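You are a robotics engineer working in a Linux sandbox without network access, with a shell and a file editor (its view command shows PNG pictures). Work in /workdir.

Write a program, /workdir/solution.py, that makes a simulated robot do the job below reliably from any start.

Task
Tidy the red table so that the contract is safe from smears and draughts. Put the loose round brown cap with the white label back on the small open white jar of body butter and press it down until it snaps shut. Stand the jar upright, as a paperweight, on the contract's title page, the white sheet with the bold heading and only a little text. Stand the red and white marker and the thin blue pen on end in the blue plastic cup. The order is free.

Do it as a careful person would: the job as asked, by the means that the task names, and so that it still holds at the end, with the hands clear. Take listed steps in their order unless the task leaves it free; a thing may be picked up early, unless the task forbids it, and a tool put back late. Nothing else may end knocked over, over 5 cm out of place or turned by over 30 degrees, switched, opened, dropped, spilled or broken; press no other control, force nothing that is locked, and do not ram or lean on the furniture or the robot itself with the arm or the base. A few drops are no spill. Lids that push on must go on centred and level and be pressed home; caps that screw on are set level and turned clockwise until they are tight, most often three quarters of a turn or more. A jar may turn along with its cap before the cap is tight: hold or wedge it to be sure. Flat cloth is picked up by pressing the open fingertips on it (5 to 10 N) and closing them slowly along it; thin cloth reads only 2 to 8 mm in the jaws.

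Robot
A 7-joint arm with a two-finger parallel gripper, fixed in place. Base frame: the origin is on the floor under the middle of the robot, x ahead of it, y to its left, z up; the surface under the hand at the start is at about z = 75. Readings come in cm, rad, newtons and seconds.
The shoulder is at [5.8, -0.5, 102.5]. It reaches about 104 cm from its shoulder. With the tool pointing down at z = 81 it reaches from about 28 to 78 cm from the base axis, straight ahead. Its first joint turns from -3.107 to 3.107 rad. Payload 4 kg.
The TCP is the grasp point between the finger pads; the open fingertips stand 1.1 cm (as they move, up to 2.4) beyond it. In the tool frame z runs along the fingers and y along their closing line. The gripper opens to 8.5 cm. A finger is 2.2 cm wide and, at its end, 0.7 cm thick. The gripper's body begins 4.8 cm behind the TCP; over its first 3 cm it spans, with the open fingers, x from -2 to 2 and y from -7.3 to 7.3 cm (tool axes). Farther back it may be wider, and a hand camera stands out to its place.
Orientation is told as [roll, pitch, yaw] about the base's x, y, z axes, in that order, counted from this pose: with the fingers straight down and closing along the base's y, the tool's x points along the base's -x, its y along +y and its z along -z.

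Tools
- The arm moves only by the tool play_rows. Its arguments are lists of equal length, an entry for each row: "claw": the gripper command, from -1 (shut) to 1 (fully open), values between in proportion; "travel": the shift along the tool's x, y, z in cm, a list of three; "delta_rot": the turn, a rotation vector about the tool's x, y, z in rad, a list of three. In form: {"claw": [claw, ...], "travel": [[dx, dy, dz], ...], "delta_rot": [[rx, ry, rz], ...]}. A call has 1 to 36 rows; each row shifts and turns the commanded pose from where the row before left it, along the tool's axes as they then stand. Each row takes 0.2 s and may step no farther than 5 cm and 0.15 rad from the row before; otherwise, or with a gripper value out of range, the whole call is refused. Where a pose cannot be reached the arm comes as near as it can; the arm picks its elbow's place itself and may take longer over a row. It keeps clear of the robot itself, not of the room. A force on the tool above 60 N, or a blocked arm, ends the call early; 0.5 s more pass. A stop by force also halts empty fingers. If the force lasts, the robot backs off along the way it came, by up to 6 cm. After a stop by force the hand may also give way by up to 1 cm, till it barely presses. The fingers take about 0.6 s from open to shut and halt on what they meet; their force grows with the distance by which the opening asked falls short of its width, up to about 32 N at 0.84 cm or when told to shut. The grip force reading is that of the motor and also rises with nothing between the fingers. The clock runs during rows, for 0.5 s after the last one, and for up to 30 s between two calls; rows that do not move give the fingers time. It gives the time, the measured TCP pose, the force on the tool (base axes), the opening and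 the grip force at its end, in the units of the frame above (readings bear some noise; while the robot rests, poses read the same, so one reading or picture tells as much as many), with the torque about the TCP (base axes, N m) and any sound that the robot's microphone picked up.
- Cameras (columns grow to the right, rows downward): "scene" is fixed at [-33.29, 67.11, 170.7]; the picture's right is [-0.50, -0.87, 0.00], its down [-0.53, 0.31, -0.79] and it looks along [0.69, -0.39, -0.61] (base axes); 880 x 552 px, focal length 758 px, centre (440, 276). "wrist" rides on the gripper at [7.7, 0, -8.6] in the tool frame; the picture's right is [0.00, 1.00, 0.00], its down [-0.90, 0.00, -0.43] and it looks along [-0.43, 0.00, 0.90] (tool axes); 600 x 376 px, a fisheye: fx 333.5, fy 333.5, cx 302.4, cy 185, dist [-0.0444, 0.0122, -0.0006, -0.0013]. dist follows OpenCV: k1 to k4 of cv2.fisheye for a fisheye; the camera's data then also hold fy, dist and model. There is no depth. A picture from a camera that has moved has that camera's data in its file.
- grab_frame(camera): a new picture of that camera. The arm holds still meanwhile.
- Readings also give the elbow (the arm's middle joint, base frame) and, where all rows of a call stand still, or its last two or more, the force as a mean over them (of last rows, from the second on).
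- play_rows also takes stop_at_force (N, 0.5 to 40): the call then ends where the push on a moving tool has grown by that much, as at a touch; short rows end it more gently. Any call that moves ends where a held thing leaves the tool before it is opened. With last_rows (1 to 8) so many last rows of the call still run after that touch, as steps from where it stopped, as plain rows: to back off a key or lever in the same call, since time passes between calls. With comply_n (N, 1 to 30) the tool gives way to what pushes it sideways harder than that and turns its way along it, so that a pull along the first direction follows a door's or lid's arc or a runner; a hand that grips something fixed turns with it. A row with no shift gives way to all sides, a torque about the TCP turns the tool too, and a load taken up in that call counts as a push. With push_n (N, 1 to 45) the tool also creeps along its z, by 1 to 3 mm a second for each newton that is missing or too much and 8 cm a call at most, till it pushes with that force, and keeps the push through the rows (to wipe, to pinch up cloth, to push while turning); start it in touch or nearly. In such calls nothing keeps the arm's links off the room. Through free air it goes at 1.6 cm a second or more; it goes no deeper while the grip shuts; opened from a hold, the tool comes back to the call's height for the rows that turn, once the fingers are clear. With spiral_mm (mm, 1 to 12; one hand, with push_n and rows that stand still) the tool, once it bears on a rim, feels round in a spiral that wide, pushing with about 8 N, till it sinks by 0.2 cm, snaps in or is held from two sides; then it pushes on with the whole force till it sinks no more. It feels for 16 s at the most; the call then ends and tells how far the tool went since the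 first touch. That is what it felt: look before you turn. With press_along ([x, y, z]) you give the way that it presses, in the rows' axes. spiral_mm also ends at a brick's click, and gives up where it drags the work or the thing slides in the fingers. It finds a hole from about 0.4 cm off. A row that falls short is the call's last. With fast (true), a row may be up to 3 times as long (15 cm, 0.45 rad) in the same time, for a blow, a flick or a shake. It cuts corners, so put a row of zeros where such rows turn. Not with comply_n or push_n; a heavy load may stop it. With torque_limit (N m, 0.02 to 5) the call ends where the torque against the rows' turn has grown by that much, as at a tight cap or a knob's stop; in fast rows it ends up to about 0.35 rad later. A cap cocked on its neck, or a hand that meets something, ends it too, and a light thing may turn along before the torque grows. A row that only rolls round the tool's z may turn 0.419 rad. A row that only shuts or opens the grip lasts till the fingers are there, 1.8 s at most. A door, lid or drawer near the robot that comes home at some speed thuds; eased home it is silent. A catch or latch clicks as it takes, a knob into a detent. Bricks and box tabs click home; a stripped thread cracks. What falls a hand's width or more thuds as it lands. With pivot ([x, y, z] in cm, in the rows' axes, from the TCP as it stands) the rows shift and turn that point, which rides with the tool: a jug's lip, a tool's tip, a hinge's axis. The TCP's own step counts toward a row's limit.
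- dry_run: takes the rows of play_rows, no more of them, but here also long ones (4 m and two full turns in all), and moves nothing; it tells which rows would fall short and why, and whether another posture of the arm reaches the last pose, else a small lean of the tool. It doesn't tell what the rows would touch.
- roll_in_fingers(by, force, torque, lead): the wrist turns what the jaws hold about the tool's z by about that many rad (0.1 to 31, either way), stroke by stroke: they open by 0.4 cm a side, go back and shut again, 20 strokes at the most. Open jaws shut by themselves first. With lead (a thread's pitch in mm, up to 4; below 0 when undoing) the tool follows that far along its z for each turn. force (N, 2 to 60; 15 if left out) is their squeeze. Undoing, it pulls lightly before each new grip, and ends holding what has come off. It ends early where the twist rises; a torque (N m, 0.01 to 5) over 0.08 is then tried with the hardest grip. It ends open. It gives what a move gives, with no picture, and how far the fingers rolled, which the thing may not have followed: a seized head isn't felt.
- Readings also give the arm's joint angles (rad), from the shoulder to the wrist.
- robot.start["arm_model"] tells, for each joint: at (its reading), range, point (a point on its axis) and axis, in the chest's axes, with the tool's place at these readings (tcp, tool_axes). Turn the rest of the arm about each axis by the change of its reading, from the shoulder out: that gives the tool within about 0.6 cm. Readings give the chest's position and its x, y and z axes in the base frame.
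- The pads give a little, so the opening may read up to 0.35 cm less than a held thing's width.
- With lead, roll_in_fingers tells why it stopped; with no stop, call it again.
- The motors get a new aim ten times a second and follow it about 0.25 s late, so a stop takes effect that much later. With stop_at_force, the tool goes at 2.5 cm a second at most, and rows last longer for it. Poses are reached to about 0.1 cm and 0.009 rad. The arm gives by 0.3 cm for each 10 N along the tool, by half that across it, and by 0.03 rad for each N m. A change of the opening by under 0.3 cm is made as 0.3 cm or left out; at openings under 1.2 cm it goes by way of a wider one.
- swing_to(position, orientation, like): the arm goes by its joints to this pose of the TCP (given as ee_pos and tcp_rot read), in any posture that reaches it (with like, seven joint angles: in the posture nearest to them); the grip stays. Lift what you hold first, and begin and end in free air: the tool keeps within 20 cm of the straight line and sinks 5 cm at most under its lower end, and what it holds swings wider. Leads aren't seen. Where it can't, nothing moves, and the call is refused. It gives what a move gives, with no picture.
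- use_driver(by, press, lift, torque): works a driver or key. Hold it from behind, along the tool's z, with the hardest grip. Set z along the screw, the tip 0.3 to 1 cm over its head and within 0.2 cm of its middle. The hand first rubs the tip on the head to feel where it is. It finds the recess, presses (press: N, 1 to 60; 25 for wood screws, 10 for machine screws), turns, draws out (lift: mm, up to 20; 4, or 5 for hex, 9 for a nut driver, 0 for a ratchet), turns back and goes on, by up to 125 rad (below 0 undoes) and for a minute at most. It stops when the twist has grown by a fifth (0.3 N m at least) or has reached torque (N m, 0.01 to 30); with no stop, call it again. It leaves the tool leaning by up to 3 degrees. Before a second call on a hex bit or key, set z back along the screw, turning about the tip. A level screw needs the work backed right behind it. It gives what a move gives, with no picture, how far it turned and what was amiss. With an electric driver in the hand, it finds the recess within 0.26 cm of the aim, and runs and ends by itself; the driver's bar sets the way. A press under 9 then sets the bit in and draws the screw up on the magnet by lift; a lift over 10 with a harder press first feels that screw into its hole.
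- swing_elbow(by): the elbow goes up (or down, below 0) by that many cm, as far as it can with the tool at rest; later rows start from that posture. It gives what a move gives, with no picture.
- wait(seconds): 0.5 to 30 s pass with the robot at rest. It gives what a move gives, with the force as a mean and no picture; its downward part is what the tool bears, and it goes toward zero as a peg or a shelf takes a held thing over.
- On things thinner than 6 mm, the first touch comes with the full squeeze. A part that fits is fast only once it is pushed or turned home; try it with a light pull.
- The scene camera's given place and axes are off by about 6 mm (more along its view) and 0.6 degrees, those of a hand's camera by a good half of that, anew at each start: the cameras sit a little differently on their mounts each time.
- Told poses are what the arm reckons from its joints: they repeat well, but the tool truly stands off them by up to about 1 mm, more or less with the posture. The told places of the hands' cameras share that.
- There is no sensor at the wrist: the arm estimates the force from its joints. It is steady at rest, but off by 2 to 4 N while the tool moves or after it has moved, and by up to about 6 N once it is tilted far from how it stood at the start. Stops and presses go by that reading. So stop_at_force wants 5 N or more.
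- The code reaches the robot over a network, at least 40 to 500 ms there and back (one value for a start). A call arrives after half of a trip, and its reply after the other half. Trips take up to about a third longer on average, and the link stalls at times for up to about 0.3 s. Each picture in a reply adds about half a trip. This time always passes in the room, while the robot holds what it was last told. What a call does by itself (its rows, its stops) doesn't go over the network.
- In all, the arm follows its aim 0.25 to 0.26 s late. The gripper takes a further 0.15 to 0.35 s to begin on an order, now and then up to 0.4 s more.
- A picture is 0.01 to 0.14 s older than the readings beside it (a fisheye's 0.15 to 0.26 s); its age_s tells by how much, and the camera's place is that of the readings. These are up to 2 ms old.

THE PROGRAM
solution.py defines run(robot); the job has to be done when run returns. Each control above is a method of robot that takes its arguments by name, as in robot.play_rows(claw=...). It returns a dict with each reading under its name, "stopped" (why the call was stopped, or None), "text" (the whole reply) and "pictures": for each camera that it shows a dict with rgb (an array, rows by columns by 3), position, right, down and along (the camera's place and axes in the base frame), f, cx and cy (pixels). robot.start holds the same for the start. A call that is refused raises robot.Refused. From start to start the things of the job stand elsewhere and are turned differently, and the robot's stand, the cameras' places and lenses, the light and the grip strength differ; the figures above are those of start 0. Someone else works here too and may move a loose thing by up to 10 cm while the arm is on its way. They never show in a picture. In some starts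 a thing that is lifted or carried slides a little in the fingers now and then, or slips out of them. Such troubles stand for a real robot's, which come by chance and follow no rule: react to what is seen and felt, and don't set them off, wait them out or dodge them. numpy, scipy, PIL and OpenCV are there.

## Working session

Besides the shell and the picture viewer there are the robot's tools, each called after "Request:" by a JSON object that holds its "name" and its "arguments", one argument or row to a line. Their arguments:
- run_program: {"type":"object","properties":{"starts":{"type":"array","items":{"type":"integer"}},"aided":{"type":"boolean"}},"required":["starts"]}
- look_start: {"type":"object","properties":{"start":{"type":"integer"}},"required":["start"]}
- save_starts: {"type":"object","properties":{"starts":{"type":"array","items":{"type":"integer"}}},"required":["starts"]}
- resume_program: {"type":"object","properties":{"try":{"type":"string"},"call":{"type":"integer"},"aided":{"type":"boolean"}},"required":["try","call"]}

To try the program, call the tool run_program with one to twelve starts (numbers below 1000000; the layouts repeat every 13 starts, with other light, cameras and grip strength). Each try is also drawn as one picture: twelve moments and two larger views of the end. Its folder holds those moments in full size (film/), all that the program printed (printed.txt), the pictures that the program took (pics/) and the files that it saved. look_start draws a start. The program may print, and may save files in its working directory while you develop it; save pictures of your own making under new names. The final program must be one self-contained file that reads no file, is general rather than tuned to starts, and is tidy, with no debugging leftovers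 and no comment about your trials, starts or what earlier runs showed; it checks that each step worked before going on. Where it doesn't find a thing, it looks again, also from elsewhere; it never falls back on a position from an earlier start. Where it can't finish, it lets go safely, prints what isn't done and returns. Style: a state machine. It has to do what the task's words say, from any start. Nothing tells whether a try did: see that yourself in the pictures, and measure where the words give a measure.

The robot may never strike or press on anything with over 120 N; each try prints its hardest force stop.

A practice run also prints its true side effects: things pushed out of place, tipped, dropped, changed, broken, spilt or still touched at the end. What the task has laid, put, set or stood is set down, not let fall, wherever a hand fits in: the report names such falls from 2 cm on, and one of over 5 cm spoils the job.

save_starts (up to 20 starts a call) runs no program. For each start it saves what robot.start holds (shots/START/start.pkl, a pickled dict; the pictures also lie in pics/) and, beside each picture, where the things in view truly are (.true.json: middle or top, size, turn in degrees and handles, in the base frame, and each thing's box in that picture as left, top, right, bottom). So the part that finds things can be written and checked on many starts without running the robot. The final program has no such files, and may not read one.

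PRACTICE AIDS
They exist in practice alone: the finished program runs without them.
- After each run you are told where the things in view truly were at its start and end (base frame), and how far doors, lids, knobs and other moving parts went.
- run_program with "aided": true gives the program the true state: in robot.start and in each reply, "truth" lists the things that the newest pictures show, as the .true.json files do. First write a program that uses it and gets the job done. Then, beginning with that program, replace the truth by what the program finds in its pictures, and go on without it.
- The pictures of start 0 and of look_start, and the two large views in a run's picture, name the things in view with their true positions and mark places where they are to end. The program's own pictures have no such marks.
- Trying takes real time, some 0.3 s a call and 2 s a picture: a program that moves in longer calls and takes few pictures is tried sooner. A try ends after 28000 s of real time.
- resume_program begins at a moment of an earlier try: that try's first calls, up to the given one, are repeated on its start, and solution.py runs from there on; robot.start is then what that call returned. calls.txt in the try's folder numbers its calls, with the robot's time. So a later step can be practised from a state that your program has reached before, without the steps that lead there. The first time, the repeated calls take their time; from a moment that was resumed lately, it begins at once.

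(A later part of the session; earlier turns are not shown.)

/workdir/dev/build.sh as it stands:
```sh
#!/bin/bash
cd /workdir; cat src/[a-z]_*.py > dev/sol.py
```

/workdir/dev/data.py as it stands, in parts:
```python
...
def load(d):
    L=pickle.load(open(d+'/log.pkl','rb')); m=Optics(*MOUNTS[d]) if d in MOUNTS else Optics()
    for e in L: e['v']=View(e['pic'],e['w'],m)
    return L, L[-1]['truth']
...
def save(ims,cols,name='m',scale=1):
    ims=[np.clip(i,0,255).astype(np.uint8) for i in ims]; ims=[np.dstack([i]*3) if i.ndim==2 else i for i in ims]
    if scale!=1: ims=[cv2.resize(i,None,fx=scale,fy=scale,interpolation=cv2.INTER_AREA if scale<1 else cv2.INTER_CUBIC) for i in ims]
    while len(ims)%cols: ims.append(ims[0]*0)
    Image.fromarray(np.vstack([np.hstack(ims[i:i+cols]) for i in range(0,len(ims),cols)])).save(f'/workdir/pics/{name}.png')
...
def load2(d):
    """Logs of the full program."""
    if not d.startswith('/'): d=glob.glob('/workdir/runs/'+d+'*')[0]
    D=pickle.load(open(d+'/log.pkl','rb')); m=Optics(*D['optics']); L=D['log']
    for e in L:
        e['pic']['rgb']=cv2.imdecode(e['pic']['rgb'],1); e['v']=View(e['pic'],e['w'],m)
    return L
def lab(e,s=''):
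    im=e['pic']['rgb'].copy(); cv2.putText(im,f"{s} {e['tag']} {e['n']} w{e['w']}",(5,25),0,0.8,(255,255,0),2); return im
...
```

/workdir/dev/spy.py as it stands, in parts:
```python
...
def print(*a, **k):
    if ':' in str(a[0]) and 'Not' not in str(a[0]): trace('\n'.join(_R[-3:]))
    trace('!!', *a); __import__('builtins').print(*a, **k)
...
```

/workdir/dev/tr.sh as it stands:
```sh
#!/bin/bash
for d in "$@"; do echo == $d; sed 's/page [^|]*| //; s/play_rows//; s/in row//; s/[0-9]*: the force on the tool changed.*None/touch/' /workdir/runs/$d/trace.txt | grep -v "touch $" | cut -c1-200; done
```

Request:
{"name": "run_program", "arguments": {
  "starts": [1,2,4,9,11,12],
  "aided": true
}}

```text
start 1: the program ran to its end; ended at 453 s after 255 calls; force stops 0; side effects: none; picture: runs/017_start1/film.png
truly, at the start (base frame, cm): body butter jar middle [70.0, 19.7, 77.5], turned -165.0 degrees; title contract sheet middle [65.2, 53.5, 75.1], its own corners [[62.9, 35.5, 75.1], [81.4, 45.3, 75.1], [67.5, 71.5, 75.1], [49.0, 61.7, 75.0]], 100% lying open; marker pen middle [72.4, -2.0, 75.9], turned 81.0 degrees; cup blue top [61.7, -0.7, 75.9], turned 6.0 degrees; pen middle [58.8, -12.8, 75.4], turned 14.0 degrees; jar cap middle [52.0, -1.0, 75.5], turned 0.0 degrees; plastic cup middle [61.7, -0.7, 78.8], turned 6.0 degrees; mirror middle [50.8, 36.8, 76.1], turned 22.0 degrees
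truly, at the end (base frame, cm): body butter jar middle [65.9, 53.6, 77.5], turned -120.0 degrees; title contract sheet middle [65.2, 53.5, 75.1], its own corners [[62.9, 35.5, 75.1], [81.4, 45.3, 75.1], [67.5, 71.5, 75.1], [49.0, 61.7, 75.0]], 100% lying open; marker pen middle [64.0, -1.5, 82.6], turned 141.0 degrees; cup blue top [61.7, -0.7, 75.9], turned 6.0 degrees; pen middle [61.0, 1.6, 82.1], turned -82.0 degrees; plastic cup middle [61.7, -0.7, 78.8], turned 6.0 degrees
truly, parts that move: roll wrapper turntable turns from 0 (shut) to 360 (open) degrees: 0 at the start, 0 to 0 on the way, 0 at the end
end 255 452.4 cpu 42

start 2: the program ran to its end; ended at 647 s after 397 calls; force stops 0; side effects: none; picture: runs/017_start2/film.png
truly, at the start (base frame, cm): body butter jar middle [58.8, 6.7, 77.5], turned -154.0 degrees; title contract sheet middle [65.2, 48.5, 75.1], its own corners [[62.9, 30.5, 75.1], [81.4, 40.3, 75.1], [67.5, 66.5, 75.1], [49.0, 56.7, 75.0]], 100% lying open; marker pen middle [75.6, -6.0, 75.9], turned -99.0 degrees; cup blue top [82.1, 17.4, 75.9], turned -6.0 degrees; pen middle [56.0, -41.5, 75.4], turned 37.0 degrees; mirror middle [50.8, 31.8, 76.1], turned 22.0 degrees; middle contract sheet middle [65.6, 48.7, 75.1], its own corners [[62.0, 30.9, 75.1], [81.2, 39.4, 75.1], [69.2, 66.5, 75.0], [50.0, 58.0, 75.0]], 100% lying open; last contract sheet middle [66.2, 49.0, 75.0], its own corners [[65.5, 30.8, 75.0], [83.1, 42.3, 75.0], [66.9, 67.2, 75.0], [49.3, 55.7, 75.0]], 100% lying open; jar cap middle [52.0, -6.0, 75.5], turned 0.0 degrees
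truly, at the end (base frame, cm): body butter jar middle [66.1, 48.8, 77.5], turned -109.0 degrees; title contract sheet middle [65.2, 48.5, 75.1], its own corners [[62.9, 30.5, 75.1], [81.4, 40.3, 75.1], [67.5, 66.5, 75.1], [49.0, 56.7, 75.0]], 100% lying open; marker pen middle [84.4, 17.2, 81.9], turned -173.0 degrees; cup blue top [82.7, 17.4, 75.9], turned -15.0 degrees; pen middle [85.4, 18.5, 83.6], turned 175.0 degrees
truly, parts that move: roll wrapper turntable turns from 0 (shut) to 360 (open) degrees: 0 at the start, 0 to 0 on the way, 0 at the end; roll wrapper crank turns from 0 (shut) to 360 (open) degrees: 0 at the start, 0 to 0 on the way, 0 at the end
TAKE_PEN: the thing slipped out of the fingers
Not done: the marker does not stand in the cup
end 397 647.4 cpu 86

start 4: the program ran to its end; ended at 575 s after 341 calls; force stops 0; side effects: none; picture: runs/017_start4/film.png
truly, at the start (base frame, cm): body butter jar middle [66.6, 22.7, 77.5], turned 86.0 degrees; title contract sheet middle [60.2, 58.5, 75.1], its own corners [[57.9, 40.5, 75.1], [76.4, 50.3, 75.1], [62.5, 76.5, 75.1], [44.0, 66.7, 75.0]], 100% lying open; marker pen middle [68.3, 10.0, 75.9], turned -76.0 degrees; cup blue top [57.5, 8.6, 75.9], turned -72.0 degrees; pen middle [41.2, -17.2, 75.4], turned -68.0 degrees; plain toilet roll middle [70.0, -14.0, 79.9], turned -150.0 degrees; plain toilet roll middle [69.0, -26.0, 79.9], turned 0.0 degrees; jar cap middle [47.0, 4.0, 75.5], turned 0.0 degrees; plastic cup middle [57.5, 8.6, 78.8], turned -72.0 degrees; plain toilet roll middle [82.0, -14.5, 79.9], turned -80.0 degrees; plain toilet roll middle [81.0, -27.0, 79.9], turned 70.0 degrees
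truly, at the end (base frame, cm): body butter jar middle [60.9, 58.4, 77.5], turned 146.0 degrees; title contract sheet middle [60.2, 58.5, 75.1], its own corners [[57.9, 40.5, 75.1], [76.4, 50.3, 75.1], [62.5, 76.5, 75.1], [44.0, 66.7, 75.0]], 100% lying open; marker pen middle [59.4, 9.9, 82.7], turned -145.0 degrees; cup blue top [57.4, 8.6, 75.9], turned -71.0 degrees; pen middle [57.4, 5.6, 83.6], turned 89.0 degrees; plastic cup middle [57.5, 8.6, 78.8], turned -71.0 degrees; plain toilet roll middle [70.0, -14.0, 79.9], turned -150.0 degrees
truly, parts that move: roll wrapper turntable turns from 0 (shut) to 360 (open) degrees: 0 at the start, 0 to 0 on the way, 0 at the end; roll wrapper crank turns from 0 (shut) to 360 (open) degrees: 0 at the start, 0 to 0 on the way, 0 at the end
TAKE_PEN: the thing slipped out of the fingers
TAKE_PEN: the thing slipped out of the fingers
end 341 574.7 cpu 57

start 9: the program ran to its end; ended at 537 s after 290 calls; force stops 0; side effects: none; picture: runs/017_start9/film.png
truly, at the start (base frame, cm): body butter jar middle [49.1, 13.5, 77.5], turned -35.0 degrees; title contract sheet middle [60.2, 53.5, 75.1], its own corners [[57.9, 35.5, 75.1], [76.4, 45.3, 75.1], [62.5, 71.5, 75.1], [44.0, 61.7, 75.0]], 100% lying open; marker pen middle [70.5, -1.3, 75.9], turned -110.0 degrees; cup blue top [67.7, 15.5, 75.9], turned -12.0 degrees; pen middle [60.0, -37.8, 75.4], turned -102.0 degrees; plain toilet roll middle [70.0, -19.0, 79.9], turned -150.0 degrees; plain toilet roll middle [69.0, -31.0, 79.9], turned 0.0 degrees; jar cap middle [47.0, -1.0, 75.5], turned 0.0 degrees; plain toilet roll middle [82.0, -19.5, 79.9], turned -80.0 degrees; plain toilet roll middle [81.0, -32.0, 79.9],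 turned 70.0 degrees
truly, at the end (base frame, cm): body butter jar middle [60.7, 53.5, 77.5], turned -50.0 degrees; title contract sheet middle [60.2, 53.5, 75.1], its own corners [[57.9, 35.5, 75.1], [76.4, 45.3, 75.1], [62.5, 71.5, 75.1], [44.0, 61.7, 75.0]], 100% lying open; marker pen middle [69.6, 16.9, 82.7], turned -151.0 degrees; cup blue top [67.6, 15.5, 75.9], turned -13.0 degrees; pen middle [65.6, 17.7, 83.6], turned -49.0 degrees; plastic cup middle [67.6, 15.5, 78.8], turned -13.0 degrees; plain toilet roll middle [70.0, -19.0, 79.9], turned -150.0 degrees
truly, parts that move: roll wrapper turntable turns from 0 (shut) to 360 (open) degrees: 0 at the start, 0 to 0 on the way, 0 at the end; roll wrapper crank turns from 0 (shut) to 360 (open) degrees: 0 at the start, 0 to 0 on the way, 0 at the end
end 290 537.0 cpu 49

start 11: the program ran to its end; ended at 1147 s after 616 calls; force stops 0; side effects: none; picture: runs/017_start11/film.png
truly, at the start (base frame, cm): body butter jar middle [68.9, 14.6, 77.5], turned -45.0 degrees; title contract sheet middle [65.2, 53.5, 75.1], its own corners [[62.9, 35.5, 75.1], [81.4, 45.3, 75.1], [67.5, 71.5, 75.1], [49.0, 61.7, 75.0]], 100% lying open; marker pen middle [80.3, -8.3, 75.9], turned 7.0 degrees; cup blue top [85.5, 24.3, 75.9], turned -130.0 degrees; pen middle [51.3, -32.7, 75.4], turned -83.0 degrees; jar cap middle [52.0, -1.0, 75.5], turned 0.0 degrees; plain toilet roll middle [75.0, -19.0, 79.9], turned -150.0 degrees
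truly, at the end (base frame, cm): body butter jar middle [66.0, 53.8, 77.5], turned -15.0 degrees; title contract sheet middle [65.2, 53.5, 75.1], its own corners [[62.9, 35.5, 75.1], [81.4, 45.3, 75.1], [67.5, 71.5, 75.1], [49.0, 61.7, 75.0]], 100% lying open; marker pen middle [88.5, 27.6, 81.8], turned -137.0 degrees; cup blue top [87.3, 26.3, 75.9], turned -158.0 degrees; pen middle [90.1, 24.8, 83.1], turned 176.0 degrees
truly, parts that move: roll wrapper turntable turns from 0 (shut) to 360 (open) degrees: 0 at the start, 0 to 0 on the way, 0 at the end; roll wrapper crank turns from 0 (shut) to 360 (open) degrees: 0 at the start, 0 to 0 on the way, 0 at the end
TAKE_PEN: there is no room or reach to take the pen
TAKE_PEN: the pen is not where it was seen
TAKE_PEN: there is no room or reach to take the pen
TAKE_PEN: the pen is not where it was seen
TAKE_PEN: there is no room or reach to take the pen
TAKE_PEN: there is no room or reach to take the pen
Not done: the marker does not stand in the cup
Not done: the pen does not stand in the cup
end 616 1146.8 cpu 134

start 12: the program ran to its end; ended at 676 s after 386 calls; force stops 0; side effects: none; picture: runs/017_start12/film.png
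truly, at the start (base frame, cm): body butter jar middle [32.0, 3.0, 77.5], turned -6.0 degrees; title contract sheet middle [55.2, 53.5, 75.1], its own corners [[52.9, 35.5, 75.1], [71.4, 45.3, 75.1], [57.5, 71.5, 75.1], [39.0, 61.7, 75.0]], 100% lying open; marker pen middle [60.2, 0.4, 75.9], turned 97.0 degrees; cup blue top [58.2, 26.4, 75.9], turned 129.0 degrees; pen middle [35.7, -19.3, 75.4], turned -90.0 degrees; plastic cup middle [58.2, 26.4, 78.8], turned 129.0 degrees; mirror middle [40.8, 36.8, 76.1], turned 22.0 degrees; middle contract sheet middle [55.6, 53.7, 75.1], its own corners [[52.0, 35.9, 75.1], [71.2, 44.4, 75.1], [59.2, 71.5, 75.0], [40.0, 63.0, 75.0]], 100% lying open; last contract sheet middle [56.2, 54.0, 75.0], its own corners [[55.5, 35.8, 75.0], [73.1, 47.3, 75.0], [56.9, 72.2, 75.0], [39.3, 60.7, 75.0]], 100% lying open; jar cap middle [42.0, -1.0, 75.5], turned 0.0 degrees; tissue strip middle [82.0, 31.5, 75.0], its own corners [[67.2, 26.1, 75.0], [97.2, 27.1, 75.0], [96.8, 36.9, 75.0], [66.8, 35.9, 75.0]], 100% lying open; wrapped toilet roll middle [78.0, 5.0, 79.9], turned -15.0 degrees
truly, at the end (base frame, cm): body butter jar middle [55.5, 53.8, 77.5], turned 159.0 degrees; title contract sheet middle [55.2, 53.5, 75.1], its own corners [[52.9, 35.5, 75.1], [71.4, 45.3, 75.1], [57.5, 71.5, 75.1], [39.0, 61.7, 75.0]], 100% lying open; marker pen middle [60.0, 25.1, 82.7], turned 148.0 degrees; cup blue top [58.2, 26.4, 75.9], turned 129.0 degrees; pen middle [57.3, 29.3, 83.6], turned -73.0 degrees; plain toilet roll middle [65.0, -19.0, 79.9], turned -150.0 degrees; plastic cup middle [58.2, 26.4, 78.8], turned 129.0 degrees
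truly, parts that move: roll wrapper turntable turns from 0 (shut) to 360 (open) degrees: 0 at the start, 0 to 0 on the way, 0 at the end
TAKE_PEN: the thing slipped out of the fingers
STAND_PEN: the arm was stopped or lost its load on the way
STAND_PEN: the arm was stopped or lost its load on the way
end 386 675.4 cpu 64
```

```bash
cd /workdir/dev; bash tr.sh 017_start2 017_start11 | sed 's/| shut jar [^|]*//' | awk '/TAKE_PEN marker/{p=1} /==/{p=0;print} p' | cut -c1-150
```

```text
== 017_start2
stock 134 218.9 cup 0.97 [82.22 17.45] | marker 1.07 [75.78 -5.81] | pen 0.89 [ 55.98 -41.56] -> TAKE_PEN marker
   set_down 0.03
  grasp 146 marker w 1.64 g 22.5 z 77.36 lean 0.00 anchor [-7.03 -0.    1.46] az 81 tilt 0.00 MAKESHIFT
   set_down 0.18
stock 181 296.4 cup 0.95 [82.29 17.45] | marker 1.00 [69.76 -4.89] | pen 0.88 [ 56.07 -41.49] -> TAKE_PEN marker
   set_down 0.05
  grasp 193 marker w 1.68 g 22.6 z 77.56 lean 0.20 anchor [-10.18   0.     3.76] az 80 tilt 0.00 
   held 0.90 [-0.05  0.    0.01] 
   set_down 0.32
stock 232 380.4 cup 0.71 [82.15 17.45] | pen 0.88 [ 55.91 -41.56] -> SEARCH marker
stock 256 417.2 cup 0.76 [82.08 17.61] | pen 1.10 [ 55.98 -41.56] -> SEARCH marker
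stock 280 452.5 cup 0.84 [82.08 17.52] | pen 1.12 [ 55.91 -41.56] -> SEARCH marker
stock 304 490.5 cup 0.83 [82.08 17.61] | pen 1.12 [ 55.91 -41.56] -> TAKE_PEN pen
   set_down 0.08
  grasp 316 pen w 0.76 g 23.0 z 77.74 lean 0.30 anchor [-11.69   0.     6.04] az -142 tilt 0.00 
   call 317 520.6  [52.05, -44.88, 80.76] w 0.0 F [0.8, 0.5, -0.8]  4: the held thing left the tool; the commande None 
      315  [52.02, -44.88, 77.74] [0.002, -0.3, 0.661] w2.84 g0.1 F[1.5, -0.4, -0.1] [-0.04  0.   -0.14] 
      316  [52.03, -44.88, 77.74] [0.002, -0.3, 0.661] w0.76 g23.0 F[1.5, -0.3, -0.1] [0. 0. 0.] 
      317  [52.05, -44.88, 80.76] [0.002, -0.298, 0.661] w0.0 g18.6 F[0.8, 0.5, -0.8] [-0.89  0.01 -2.87] stopped  4: the held thing left the tool; th
!! TAKE_PEN: the thing slipped out of the fingers
stock 346 559.6 cup 0.72 [82.29 17.38] | pen 0.88 [ 55.98 -41.79] -> TAKE_PEN pen
   set_down 0.10
  grasp 358 pen w 0.76 g 22.6 z 77.69 lean 0.38 anchor [-12.26   0.     7.34] az -143 tilt 0.00 
   held 0.87 [0.08 0.   0.32] 
   set_down 0.12
stock 397 647.4 cup 0.61 [82.75 17.31] | pen 0.72 lean 11 -> FINISH pen
!! Not done: the marker does not stand in the cup
!! end 397 647.4 cpu 86
== 017_start11
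stock 137 268.2 cup 0.87 [85.82 24.49] | marker 1.17 [80.65 -8.26] | pen 1.04 [ 51.48 -32.79] -> TAKE_PEN marker
   set_down 0.37
   set_down 0.18
  grasp 153 marker w 1.68 g 21.4 z 78.28 lean -0.25 anchor [6.74 0.   4.28] az 10 tilt 0.30 MAKESHIFT
   set_down 0.06
stock 189 366.5 cup 0.86 [85.75 24.35] | marker 1.13 [69.78 -4.29] | pen 1.05 [ 51.41 -32.79] -> TAKE_PEN marker
   set_down 0.33
  grasp 201 marker w 1.68 g 20.6 z 77.83 lean 0.30 anchor [-9.77 -0.    5.04] az 125 tilt 0.00 
   held 0.95 [-0.03  0.    0.06] 
   set_down 0.54
stock 240 470.8 cup 0.64 [86.35 23.98] | pen 1.04 [ 51.48 -32.72] -> SEARCH marker
stock 264 514.6 cup 0.78 [87.78 26.22] | pen 1.08 [ 51.34 -32.93] -> SEARCH marker
stock 288 558.1 cup 0.81 [87.78 26.24] | pen 1.07 [ 51.55 -32.93] -> SEARCH marker
stock 312 602.4 cup 0.86 [87.78 26.24] | pen 1.07 [ 51.55 -32.86] -> TAKE_PEN pen
   set_down 0.31
  grasp 324 pen w 0.77 g 21.0 z 77.91 lean 0.30 anchor [-11.59   0.     6.19] az 96 tilt 0.00 
   held 0.70 [-0.37  0.   -0.02] 
   set_down 0.33
stock 364 711.1 cup 0.61 [86.03 23.98] | pen 0.62 [100.46  34.65] -> TAKE_PEN pen
      370 wait [83.72, 22.69, 98.97] [-0.004, 0.44, -2.794] w8.5 g0.1 F[0.4, 1.7, 1.3] False 
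      372 swing_to [85.75, 23.45, 91.99] [0.0, 0.443, -2.852] w8.5 g0.1 F[1.5, 0.8, 1.0] False 
      373 wait [85.74, 23.42, 91.98] [0.0, 0.443, -2.852] w8.5 g0.1 F[1.7, 0.7, 1.0] False 
!! TAKE_PEN: there is no room or reach to take the pen
stock 404 779.7 cup 0.61 [85.91 23.98] | pen 0.62 [99.28 33.77] -> TAKE_PEN pen
      416 wait [86.0, 22.51, 91.91] [-0.004, 0.438, -2.87] w8.5 g0.1 F[0.4, 2.1, 0.7] False 
      418 swing_to [85.59, 23.92, 91.85] [-0.002, 0.436, -2.853] w8.5 g0.1 F[1.0, 0.9, 1.0] False 
      419 wait [85.59, 23.92, 91.95] [-0.003, 0.438, -2.854] w8.5 g0.1 F[1.1, 1.0, 1.1] False 
!! TAKE_PEN: the pen is not where it was seen
stock 450 855.3 cup 0.62 [86.05 24.05] | pen 0.61 [99.48 33.81] -> TAKE_PEN pen
      456 wait [83.75, 22.29, 98.89] [0.0, 0.44, -2.796] w8.5 g0.1 F[1.5, 2.5, 0.1] False 
      458 swing_to [85.64, 23.67, 91.98] [0.002, 0.442, -2.85] w8.5 g0.0 F[1.4, 1.2, 0.6] False 
      459 wait [85.64, 23.63, 91.99] [0.002, 0.442, -2.85] w8.5 g0.1 F[1.6, 1.6, 0.9] False 
!! TAKE_PEN: there is no room or reach to take the pen
stock 490 924.6 cup 0.63 [86.03 24.05] | pen 0.63 [100.25  34.44] -> TAKE_PEN pen
      502 wait [85.99, 22.44, 91.97] [0.003, 0.438, -2.862] w8.5 g0.1 F[0.8, 1.7, 0.3] False 
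      504 swing_to [85.57, 23.86, 91.98] [0.005, 0.438, -2.848] w8.5 g0.1 F[1.6, 0.8, 0.1] False 
      505 wait [85.56, 23.91, 91.99] [0.003, 0.438, -2.848] w8.5 g0.1 F[1.4, 1.1, -0.6] False 
!! TAKE_PEN: the pen is not where it was seen
stock 536 1000.5 cup 0.61 [85.96 24.05] | pen 0.63 [100.39  34.58] -> TAKE_PEN pen
      542 wait [83.62, 22.72, 98.84] [0.0, 0.442, -2.793] w8.5 g0.0 F[0.2, 1.2, 0.3] False 
      544 swing_to [85.75, 23.41, 92.1] [-0.002, 0.436, -2.852] w8.5 g0.1 F[0.0, 2.2, 0.4] False 
      545 wait [85.73, 23.42, 92.07] [-0.002, 0.436, -2.852] w8.5 g0.0 F[0.1, 2.2, 0.7] False 
!! TAKE_PEN: there is no room or reach to take the pen
stock 576 1072.2 cup 0.62 [85.96 23.98] | pen 0.63 [100.46  34.58] -> TAKE_PEN pen
      582 wait [83.68, 22.65, 98.97] [0.002, 0.439, -2.791] w8.5 g0.0 F[1.1, 1.9, 1.9] False 
      584 swing_to [85.72, 23.52, 92.0] [0.0, 0.438, -2.855] w8.5 g0.0 F[1.6, 1.6, 1.0] False 
      585 wait [85.71, 23.54, 91.99] [0.0, 0.438, -2.855] w8.5 g0.0 F[1.6, 1.7, 1.3] False 
!! TAKE_PEN: there is no room or reach to take the pen
stock 616 1146.8 shut jar 1.11 [66.04 53.68] | pen 0.65 [100.18  34.44] -> FINISH pen
!! Not done: the marker does not stand in the cup
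!! Not done: the pen does not stand in the cup
!! end 616 1146.8 cpu 134
```

```bash
cd /workdir/dev; bash tr.sh 017_start4 017_start12 | sed 's/| shut jar [^|]*//' | awk '/TAKE_PEN marker/{p=1} /==/{p=0;print} p' | grep -v "^stock\|set_down" | cut -c1-170
```

```text
== 017_start4
  grasp 146 marker w 1.68 g 26.6 z 77.57 lean 0.30 anchor [-8.74  0.    4.45] az 103 tilt 0.00 
   call 147 255.2  [67.56, 12.83, 80.62] w 0.0 F [-2.8, 1.7, -0.1]  4: the held thing left the tool; the commande None 
      145  [67.58, 12.87, 77.57] [0.002, -0.298, -1.339] w3.76 g0.1 F[-1.6, 0.8, 0.2] [-0.04  0.   -0.14] 
      146  [67.59, 12.89, 77.61] [-0.002, -0.307, -1.337] w1.68 g26.6 F[-0.2, 0.4, 1.5] [0. 0. 0.] 
      147  [67.56, 12.83, 80.62] [-0.002, -0.305, -1.337] w0.0 g21.8 F[-2.8, 1.7, -0.1] [-0.91 -0.01 -2.86] stopped  4: the held thing left the tool; the commanded pose i
!! TAKE_PEN: the thing slipped out of the fingers
  grasp 207 marker w 1.68 g 26.0 z 77.84 lean 0.38 anchor [-9.66  0.    5.97] az 94 tilt 0.15 
   held 0.85 [0.07 0.   0.03] 
  grasp 259 pen w 0.76 g 26.9 z 77.73 lean 0.30 anchor [-11.68   0.     6.03] az 112 tilt 0.00 
   call 260 440.7  [39.3, -12.35, 80.76] w 0.0 F [-0.9, 2.0, -1.5]  4: the held thing left the tool; the commande None 
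      258  [39.34, -12.41, 77.73] [0.0, -0.3, -1.185] w2.84 g0.0 F[-1.0, 2.4, -0.2] [-0.04  0.   -0.14] 
      259  [39.34, -12.39, 77.73] [-0.003, -0.304, -1.184] w0.76 g26.9 F[-0.5, 0.7, 0.5] [0. 0. 0.] 
      260  [39.3, -12.35, 80.76] [-0.004, -0.306, -1.183] w0.0 g21.8 F[-0.9, 2.0, -1.5] [-0.9  -0.01 -2.86] stopped  4: the held thing left the tool; the commanded pose i
!! TAKE_PEN: the thing slipped out of the fingers
  grasp 302 pen w 0.76 g 26.6 z 77.67 lean 0.30 anchor [-10.5   0.    5.6] az 113 tilt 0.00 
   held 0.88 [-0.03  0.    0.07] 
!! end 341 574.7 cpu 57
== 017_start12
  grasp 160 marker w 1.67 g 43.2 z 77.61 lean 0.30 anchor [-9.91  0.    4.86] az -81 tilt 0.00 
   call 161 304.4  [57.35, 0.86, 80.63] w 0.0 F [-0.7, -0.3, 0.9]  4: the held thing left the tool; the commande None 
      159  [57.36, 0.95, 77.61] [-0.002, -0.3, 1.728] w3.83 g0.0 F[-0.3, 0.7, -0.1] [-0.04 -0.   -0.14] 
      160  [57.35, 0.94, 77.66] [-0.002, -0.3, 1.728] w1.67 g43.2 F[-0.7, 0.8, 0.0] [0. 0. 0.] 
      161  [57.35, 0.86, 80.63] [-0.003, -0.3, 1.728] w0.0 g31.0 F[-0.7, -0.3, 0.9] [-0.89 -0.01 -2.87] stopped  4: the held thing left the tool; the commanded pose is no
!! TAKE_PEN: the thing slipped out of the fingers
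  grasp 202 marker w 1.67 g 44.0 z 77.59 lean 0.30 anchor [-9.88  0.    4.83] az -80 tilt 0.00 
   held 0.94 [0. 0. 0.] 
  grasp 255 pen w 0.76 g 44.0 z 77.69 lean 0.30 anchor [-11.69   0.     5.99] az 90 tilt 0.00 
   call 259 473.6 swing_to [47.58, 0.09, 91.05] w 0.0 F [-1.1, 0.9, 0.7]  thing left the tool; the commanded pose is now the  None 
      257  [35.56, -14.2, 86.72] [0.0, -0.302, -1.571] w0.76 g44.1 F[-1.7, 0.7, -0.4] [-1.77 -0.   -5.68] 
      258 swing_to [45.33, -3.55, 89.7] [0.033, -0.031, -1.79] w0.76 g43.6 F[-1.6, -0.6, 0.1] False 
      259 swing_to [47.58, 0.09, 91.05] [0.037, 0.056, -1.808] w0.0 g34.2 F[-1.1, 0.9, 0.7] False 2, 1.0]]
stopped: the held thing left the tool; the commanded pose is now the measured one
!! STAND_PEN: the arm was stopped or lost its load on the way
  grasp 300 pen w 0.73 g 44.0 z 77.67 lean 0.20 anchor [-13.03   0.     4.94] az 77 tilt 0.00 
   call 306 552.3 swing_to [51.88, 13.34, 102.88] w 0.0 F [0.9, -0.3, 1.9]  thing left the tool; the commanded pose is now the  thud 
      304  [47.05, 0.08, 96.72] [0.005, -0.195, -1.794] w0.73 g43.6 F[-1.6, 2.0, -1.8] [-0.97  0.02 -4.92] 
      305  [47.0, 0.05, 102.71] [0.005, -0.195, -1.794] w0.73 g44.0 F[-0.7, -0.9, -2.4] [-1.15  0.03 -5.85] 
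      306 swing_to [51.88, 13.34, 102.88] [0.0, 0.08, -2.733] w0.0 g35.1 F[0.9, -0.3, 1.9] False rd: thud
stopped: the held thing left the tool; the commanded pose is now the measured one
!! STAND_PEN: the arm was stopped or lost its load on the way
  grasp 347 pen w 0.76 g 43.9 z 77.68 lean 0.30 anchor [-10.56  -0.     5.63] az 32 tilt 0.00 
   held 0.89 [-0.27  0.    0.14] 
!! end 386 675.4 cpu 64
```

```bash
cd /workdir; grep -B1 "set_down" runs/017_start11/trace.txt | grep -v "^--" | cut -c1-100; grep -n "grasp" runs/017_start11/trace.txt | head -2;  cd dev; cat > t1.py <<'EOF'
from data import *
L=load2('/workdir/runs/017_start11'); ims=[]
print(pickle.load(open('/workdir/runs/017_start11/log.pkl','rb'))['optics'][0]*[1,1,1,57,57,57])
last=None
for e in L:
    t=e['truth'].get('plastic cup') or e['truth'].get('cup blue'); c=[(k,e['truth'][k].get('centre') or e['truth'][k].get('top')) for k in ('plastic cup','cup blue') if k in e['fresh']]
    if c and c[0][1][:2]!=last: print(e['n'],e['tag'],c); last=c[0][1][:2]
    if e['tag'] in('stand_pen','entry'): ims.append(lab(e))
ims+=[lab(e) for e in L if 215<e['n']<232 and e['tag']=='survey'][1:6]
save(ims,3,scale=0.7)
EOF
python3 t1.py
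```

```text
   call 60 131.1 play_rows [68.94, 14.66, 81.3] w 7.21 F [0.1, 0.4, 2.5] in row 11: the force on the
   set_down 0.05
   call 107 221.0 play_rows [65.98, 53.86, 80.2] w 7.17 F [2.0, 1.2, 2.2] in row 11: the force on th
   set_down 0.17
   call 147 295.8 play_rows [79.53, -7.57, 78.36] w 3.74 F [0.4, 1.1, 1.5] in row 5: the force on th
   set_down 0.37
   call 151 302.0 play_rows [79.53, -7.55, 78.28] w 2.34 F [-0.1, 0.8, 1.5] in row 7: the force on t
   set_down 0.18
   call 159 319.1 play_rows [69.86, -3.16, 78.24] w 1.68 F [-0.2, -0.4, 1.5] in row 10: the force on
   set_down 0.06
   call 199 397.3 play_rows [67.55, -0.83, 77.77] w 3.74 F [-0.6, 0.6, 0.8] in row 5: the force on t
   set_down 0.33
   call 210 421.9 play_rows [85.8, 26.35, 87.29] w 1.68 F [1.0, 3.1, 1.0] in row 4: the force on the
   set_down 0.54
   call 322 632.3 play_rows [51.1, -27.6, 77.82] w 2.83 F [-0.5, 0.4, 1.5] in row 6: the force on th
   set_down 0.31
   call 334 663.4 play_rows [88.67, 23.7, 89.2] w 0.77 F [2.5, 1.5, 0.7] in row 9: the force on the 
   set_down 0.33
2:  grasp 52 cap w 7.21 g 20.9 z 76.67 lean 0.00 anchor [0.06 0.   0.75] az -0 tilt 0.00 
7:  grasp 103 jar w 7.17 g 20.9 z 79.93 lean 0.35 anchor [ 0.13  0.   -0.35] az 15 tilt 0.00 
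[-0.07  0.09  0.49 -0.12  0.24 -0.07]
5 calibrate [('cup blue', [85.5, 24.3, 75.9])]
219 survey [('cup blue', [87.7, 26.3, 75.9])]
343 survey [('cup blue', [87.3, 26.3, 75.9])]
352 survey [('plastic cup', [87.3, 26.2, 78.8]), ('cup blue', [87.3, 26.3, 75.9])]
355 survey [('cup blue', [87.3, 26.3, 75.9])]
358 survey [('plastic cup', [87.3, 26.2, 78.8]), ('cup blue', [87.3, 26.3, 75.9])]
361 survey [('cup blue', [87.3, 26.3, 75.9])]
368 take_pen [('plastic cup', [87.3, 26.2, 78.8]), ('cup blue', [87.3, 26.3, 75.9])]
383 survey [('cup blue', [87.3, 26.3, 75.9])]
392 survey [('plastic cup', [87.3, 26.2, 78.8]), ('cup blue', [87.3, 26.3, 75.9])]
395 survey [('cup blue', [87.3, 26.3, 75.9])]
398 survey [('plastic cup', [87.3, 26.2, 78.8]), ('cup blue', [87.3, 26.3, 75.9])]
401 survey [('cup blue', [87.3, 26.3, 75.9])]
408 take_pen [('plastic cup', [87.3, 26.2, 78.8]), ('cup blue', [87.3, 26.3, 75.9])]
429 survey [('cup blue', [87.3, 26.3, 75.9])]
438 survey [('plastic cup', [87.3, 26.2, 78.8]), ('cup blue', [87.3, 26.3, 75.9])]
441 survey [('cup blue', [87.3, 26.3, 75.9])]
444 survey [('plastic cup', [87.3, 26.2, 78.8]), ('cup blue', [87.3, 26.3, 75.9])]
447 survey [('cup blue', [87.3, 26.3, 75.9])]
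454 take_pen [('plastic cup', [87.3, 26.2, 78.8]), ('cup blue', [87.3, 26.3, 75.9])]
469 survey [('cup blue', [87.3, 26.3, 75.9])]
478 survey [('plastic cup', [87.3, 26.2, 78.8]), ('cup blue', [87.3, 26.3, 75.9])]
481 survey [('cup blue', [87.3, 26.3, 75.9])]
484 survey [('plastic cup', [87.3, 26.2, 78.8]), ('cup blue', [87.3, 26.3, 75.9])]
487 survey [('cup blue', [87.3, 26.3, 75.9])]
494 take_pen [('plastic cup', [87.3, 26.2, 78.8]), ('cup blue', [87.3, 26.3, 75.9])]
515 survey [('cup blue', [87.3, 26.3, 75.9])]
524 survey [('plastic cup', [87.3, 26.2, 78.8]), ('cup blue', [87.3, 26.3, 75.9])]
527 survey [('cup blue', [87.3, 26.3, 75.9])]
530 survey [('plastic cup', [87.3, 26.2, 78.8]), ('cup blue', [87.3, 26.3, 75.9])]
533 survey [('cup blue', [87.3, 26.3, 75.9])]
540 take_pen [('plastic cup', [87.3, 26.2, 78.8]), ('cup blue', [87.3, 26.3, 75.9])]
555 survey [('cup blue', [87.3, 26.3, 75.9])]
564 survey [('plastic cup', [87.3, 26.2, 78.8]), ('cup blue', [87.3, 26.3, 75.9])]
567 survey [('cup blue', [87.3, 26.3, 75.9])]
570 survey [('plastic cup', [87.3, 26.2, 78.8]), ('cup blue', [87.3, 26.3, 75.9])]
573 survey [('cup blue', [87.3, 26.3, 75.9])]
580 take_pen [('plastic cup', [87.3, 26.2, 78.8]), ('cup blue', [87.3, 26.3, 75.9])]
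595 survey [('cup blue', [87.3, 26.3, 75.9])]
604 survey [('plastic cup', [87.3, 26.2, 78.8]), ('cup blue', [87.3, 26.3, 75.9])]
607 survey [('cup blue', [87.3, 26.3, 75.9])]
610 survey [('plastic cup', [87.3, 26.2, 78.8]), ('cup blue', [87.3, 26.3, 75.9])]
613 survey [('cup blue', [87.3, 26.3, 75.9])]
```

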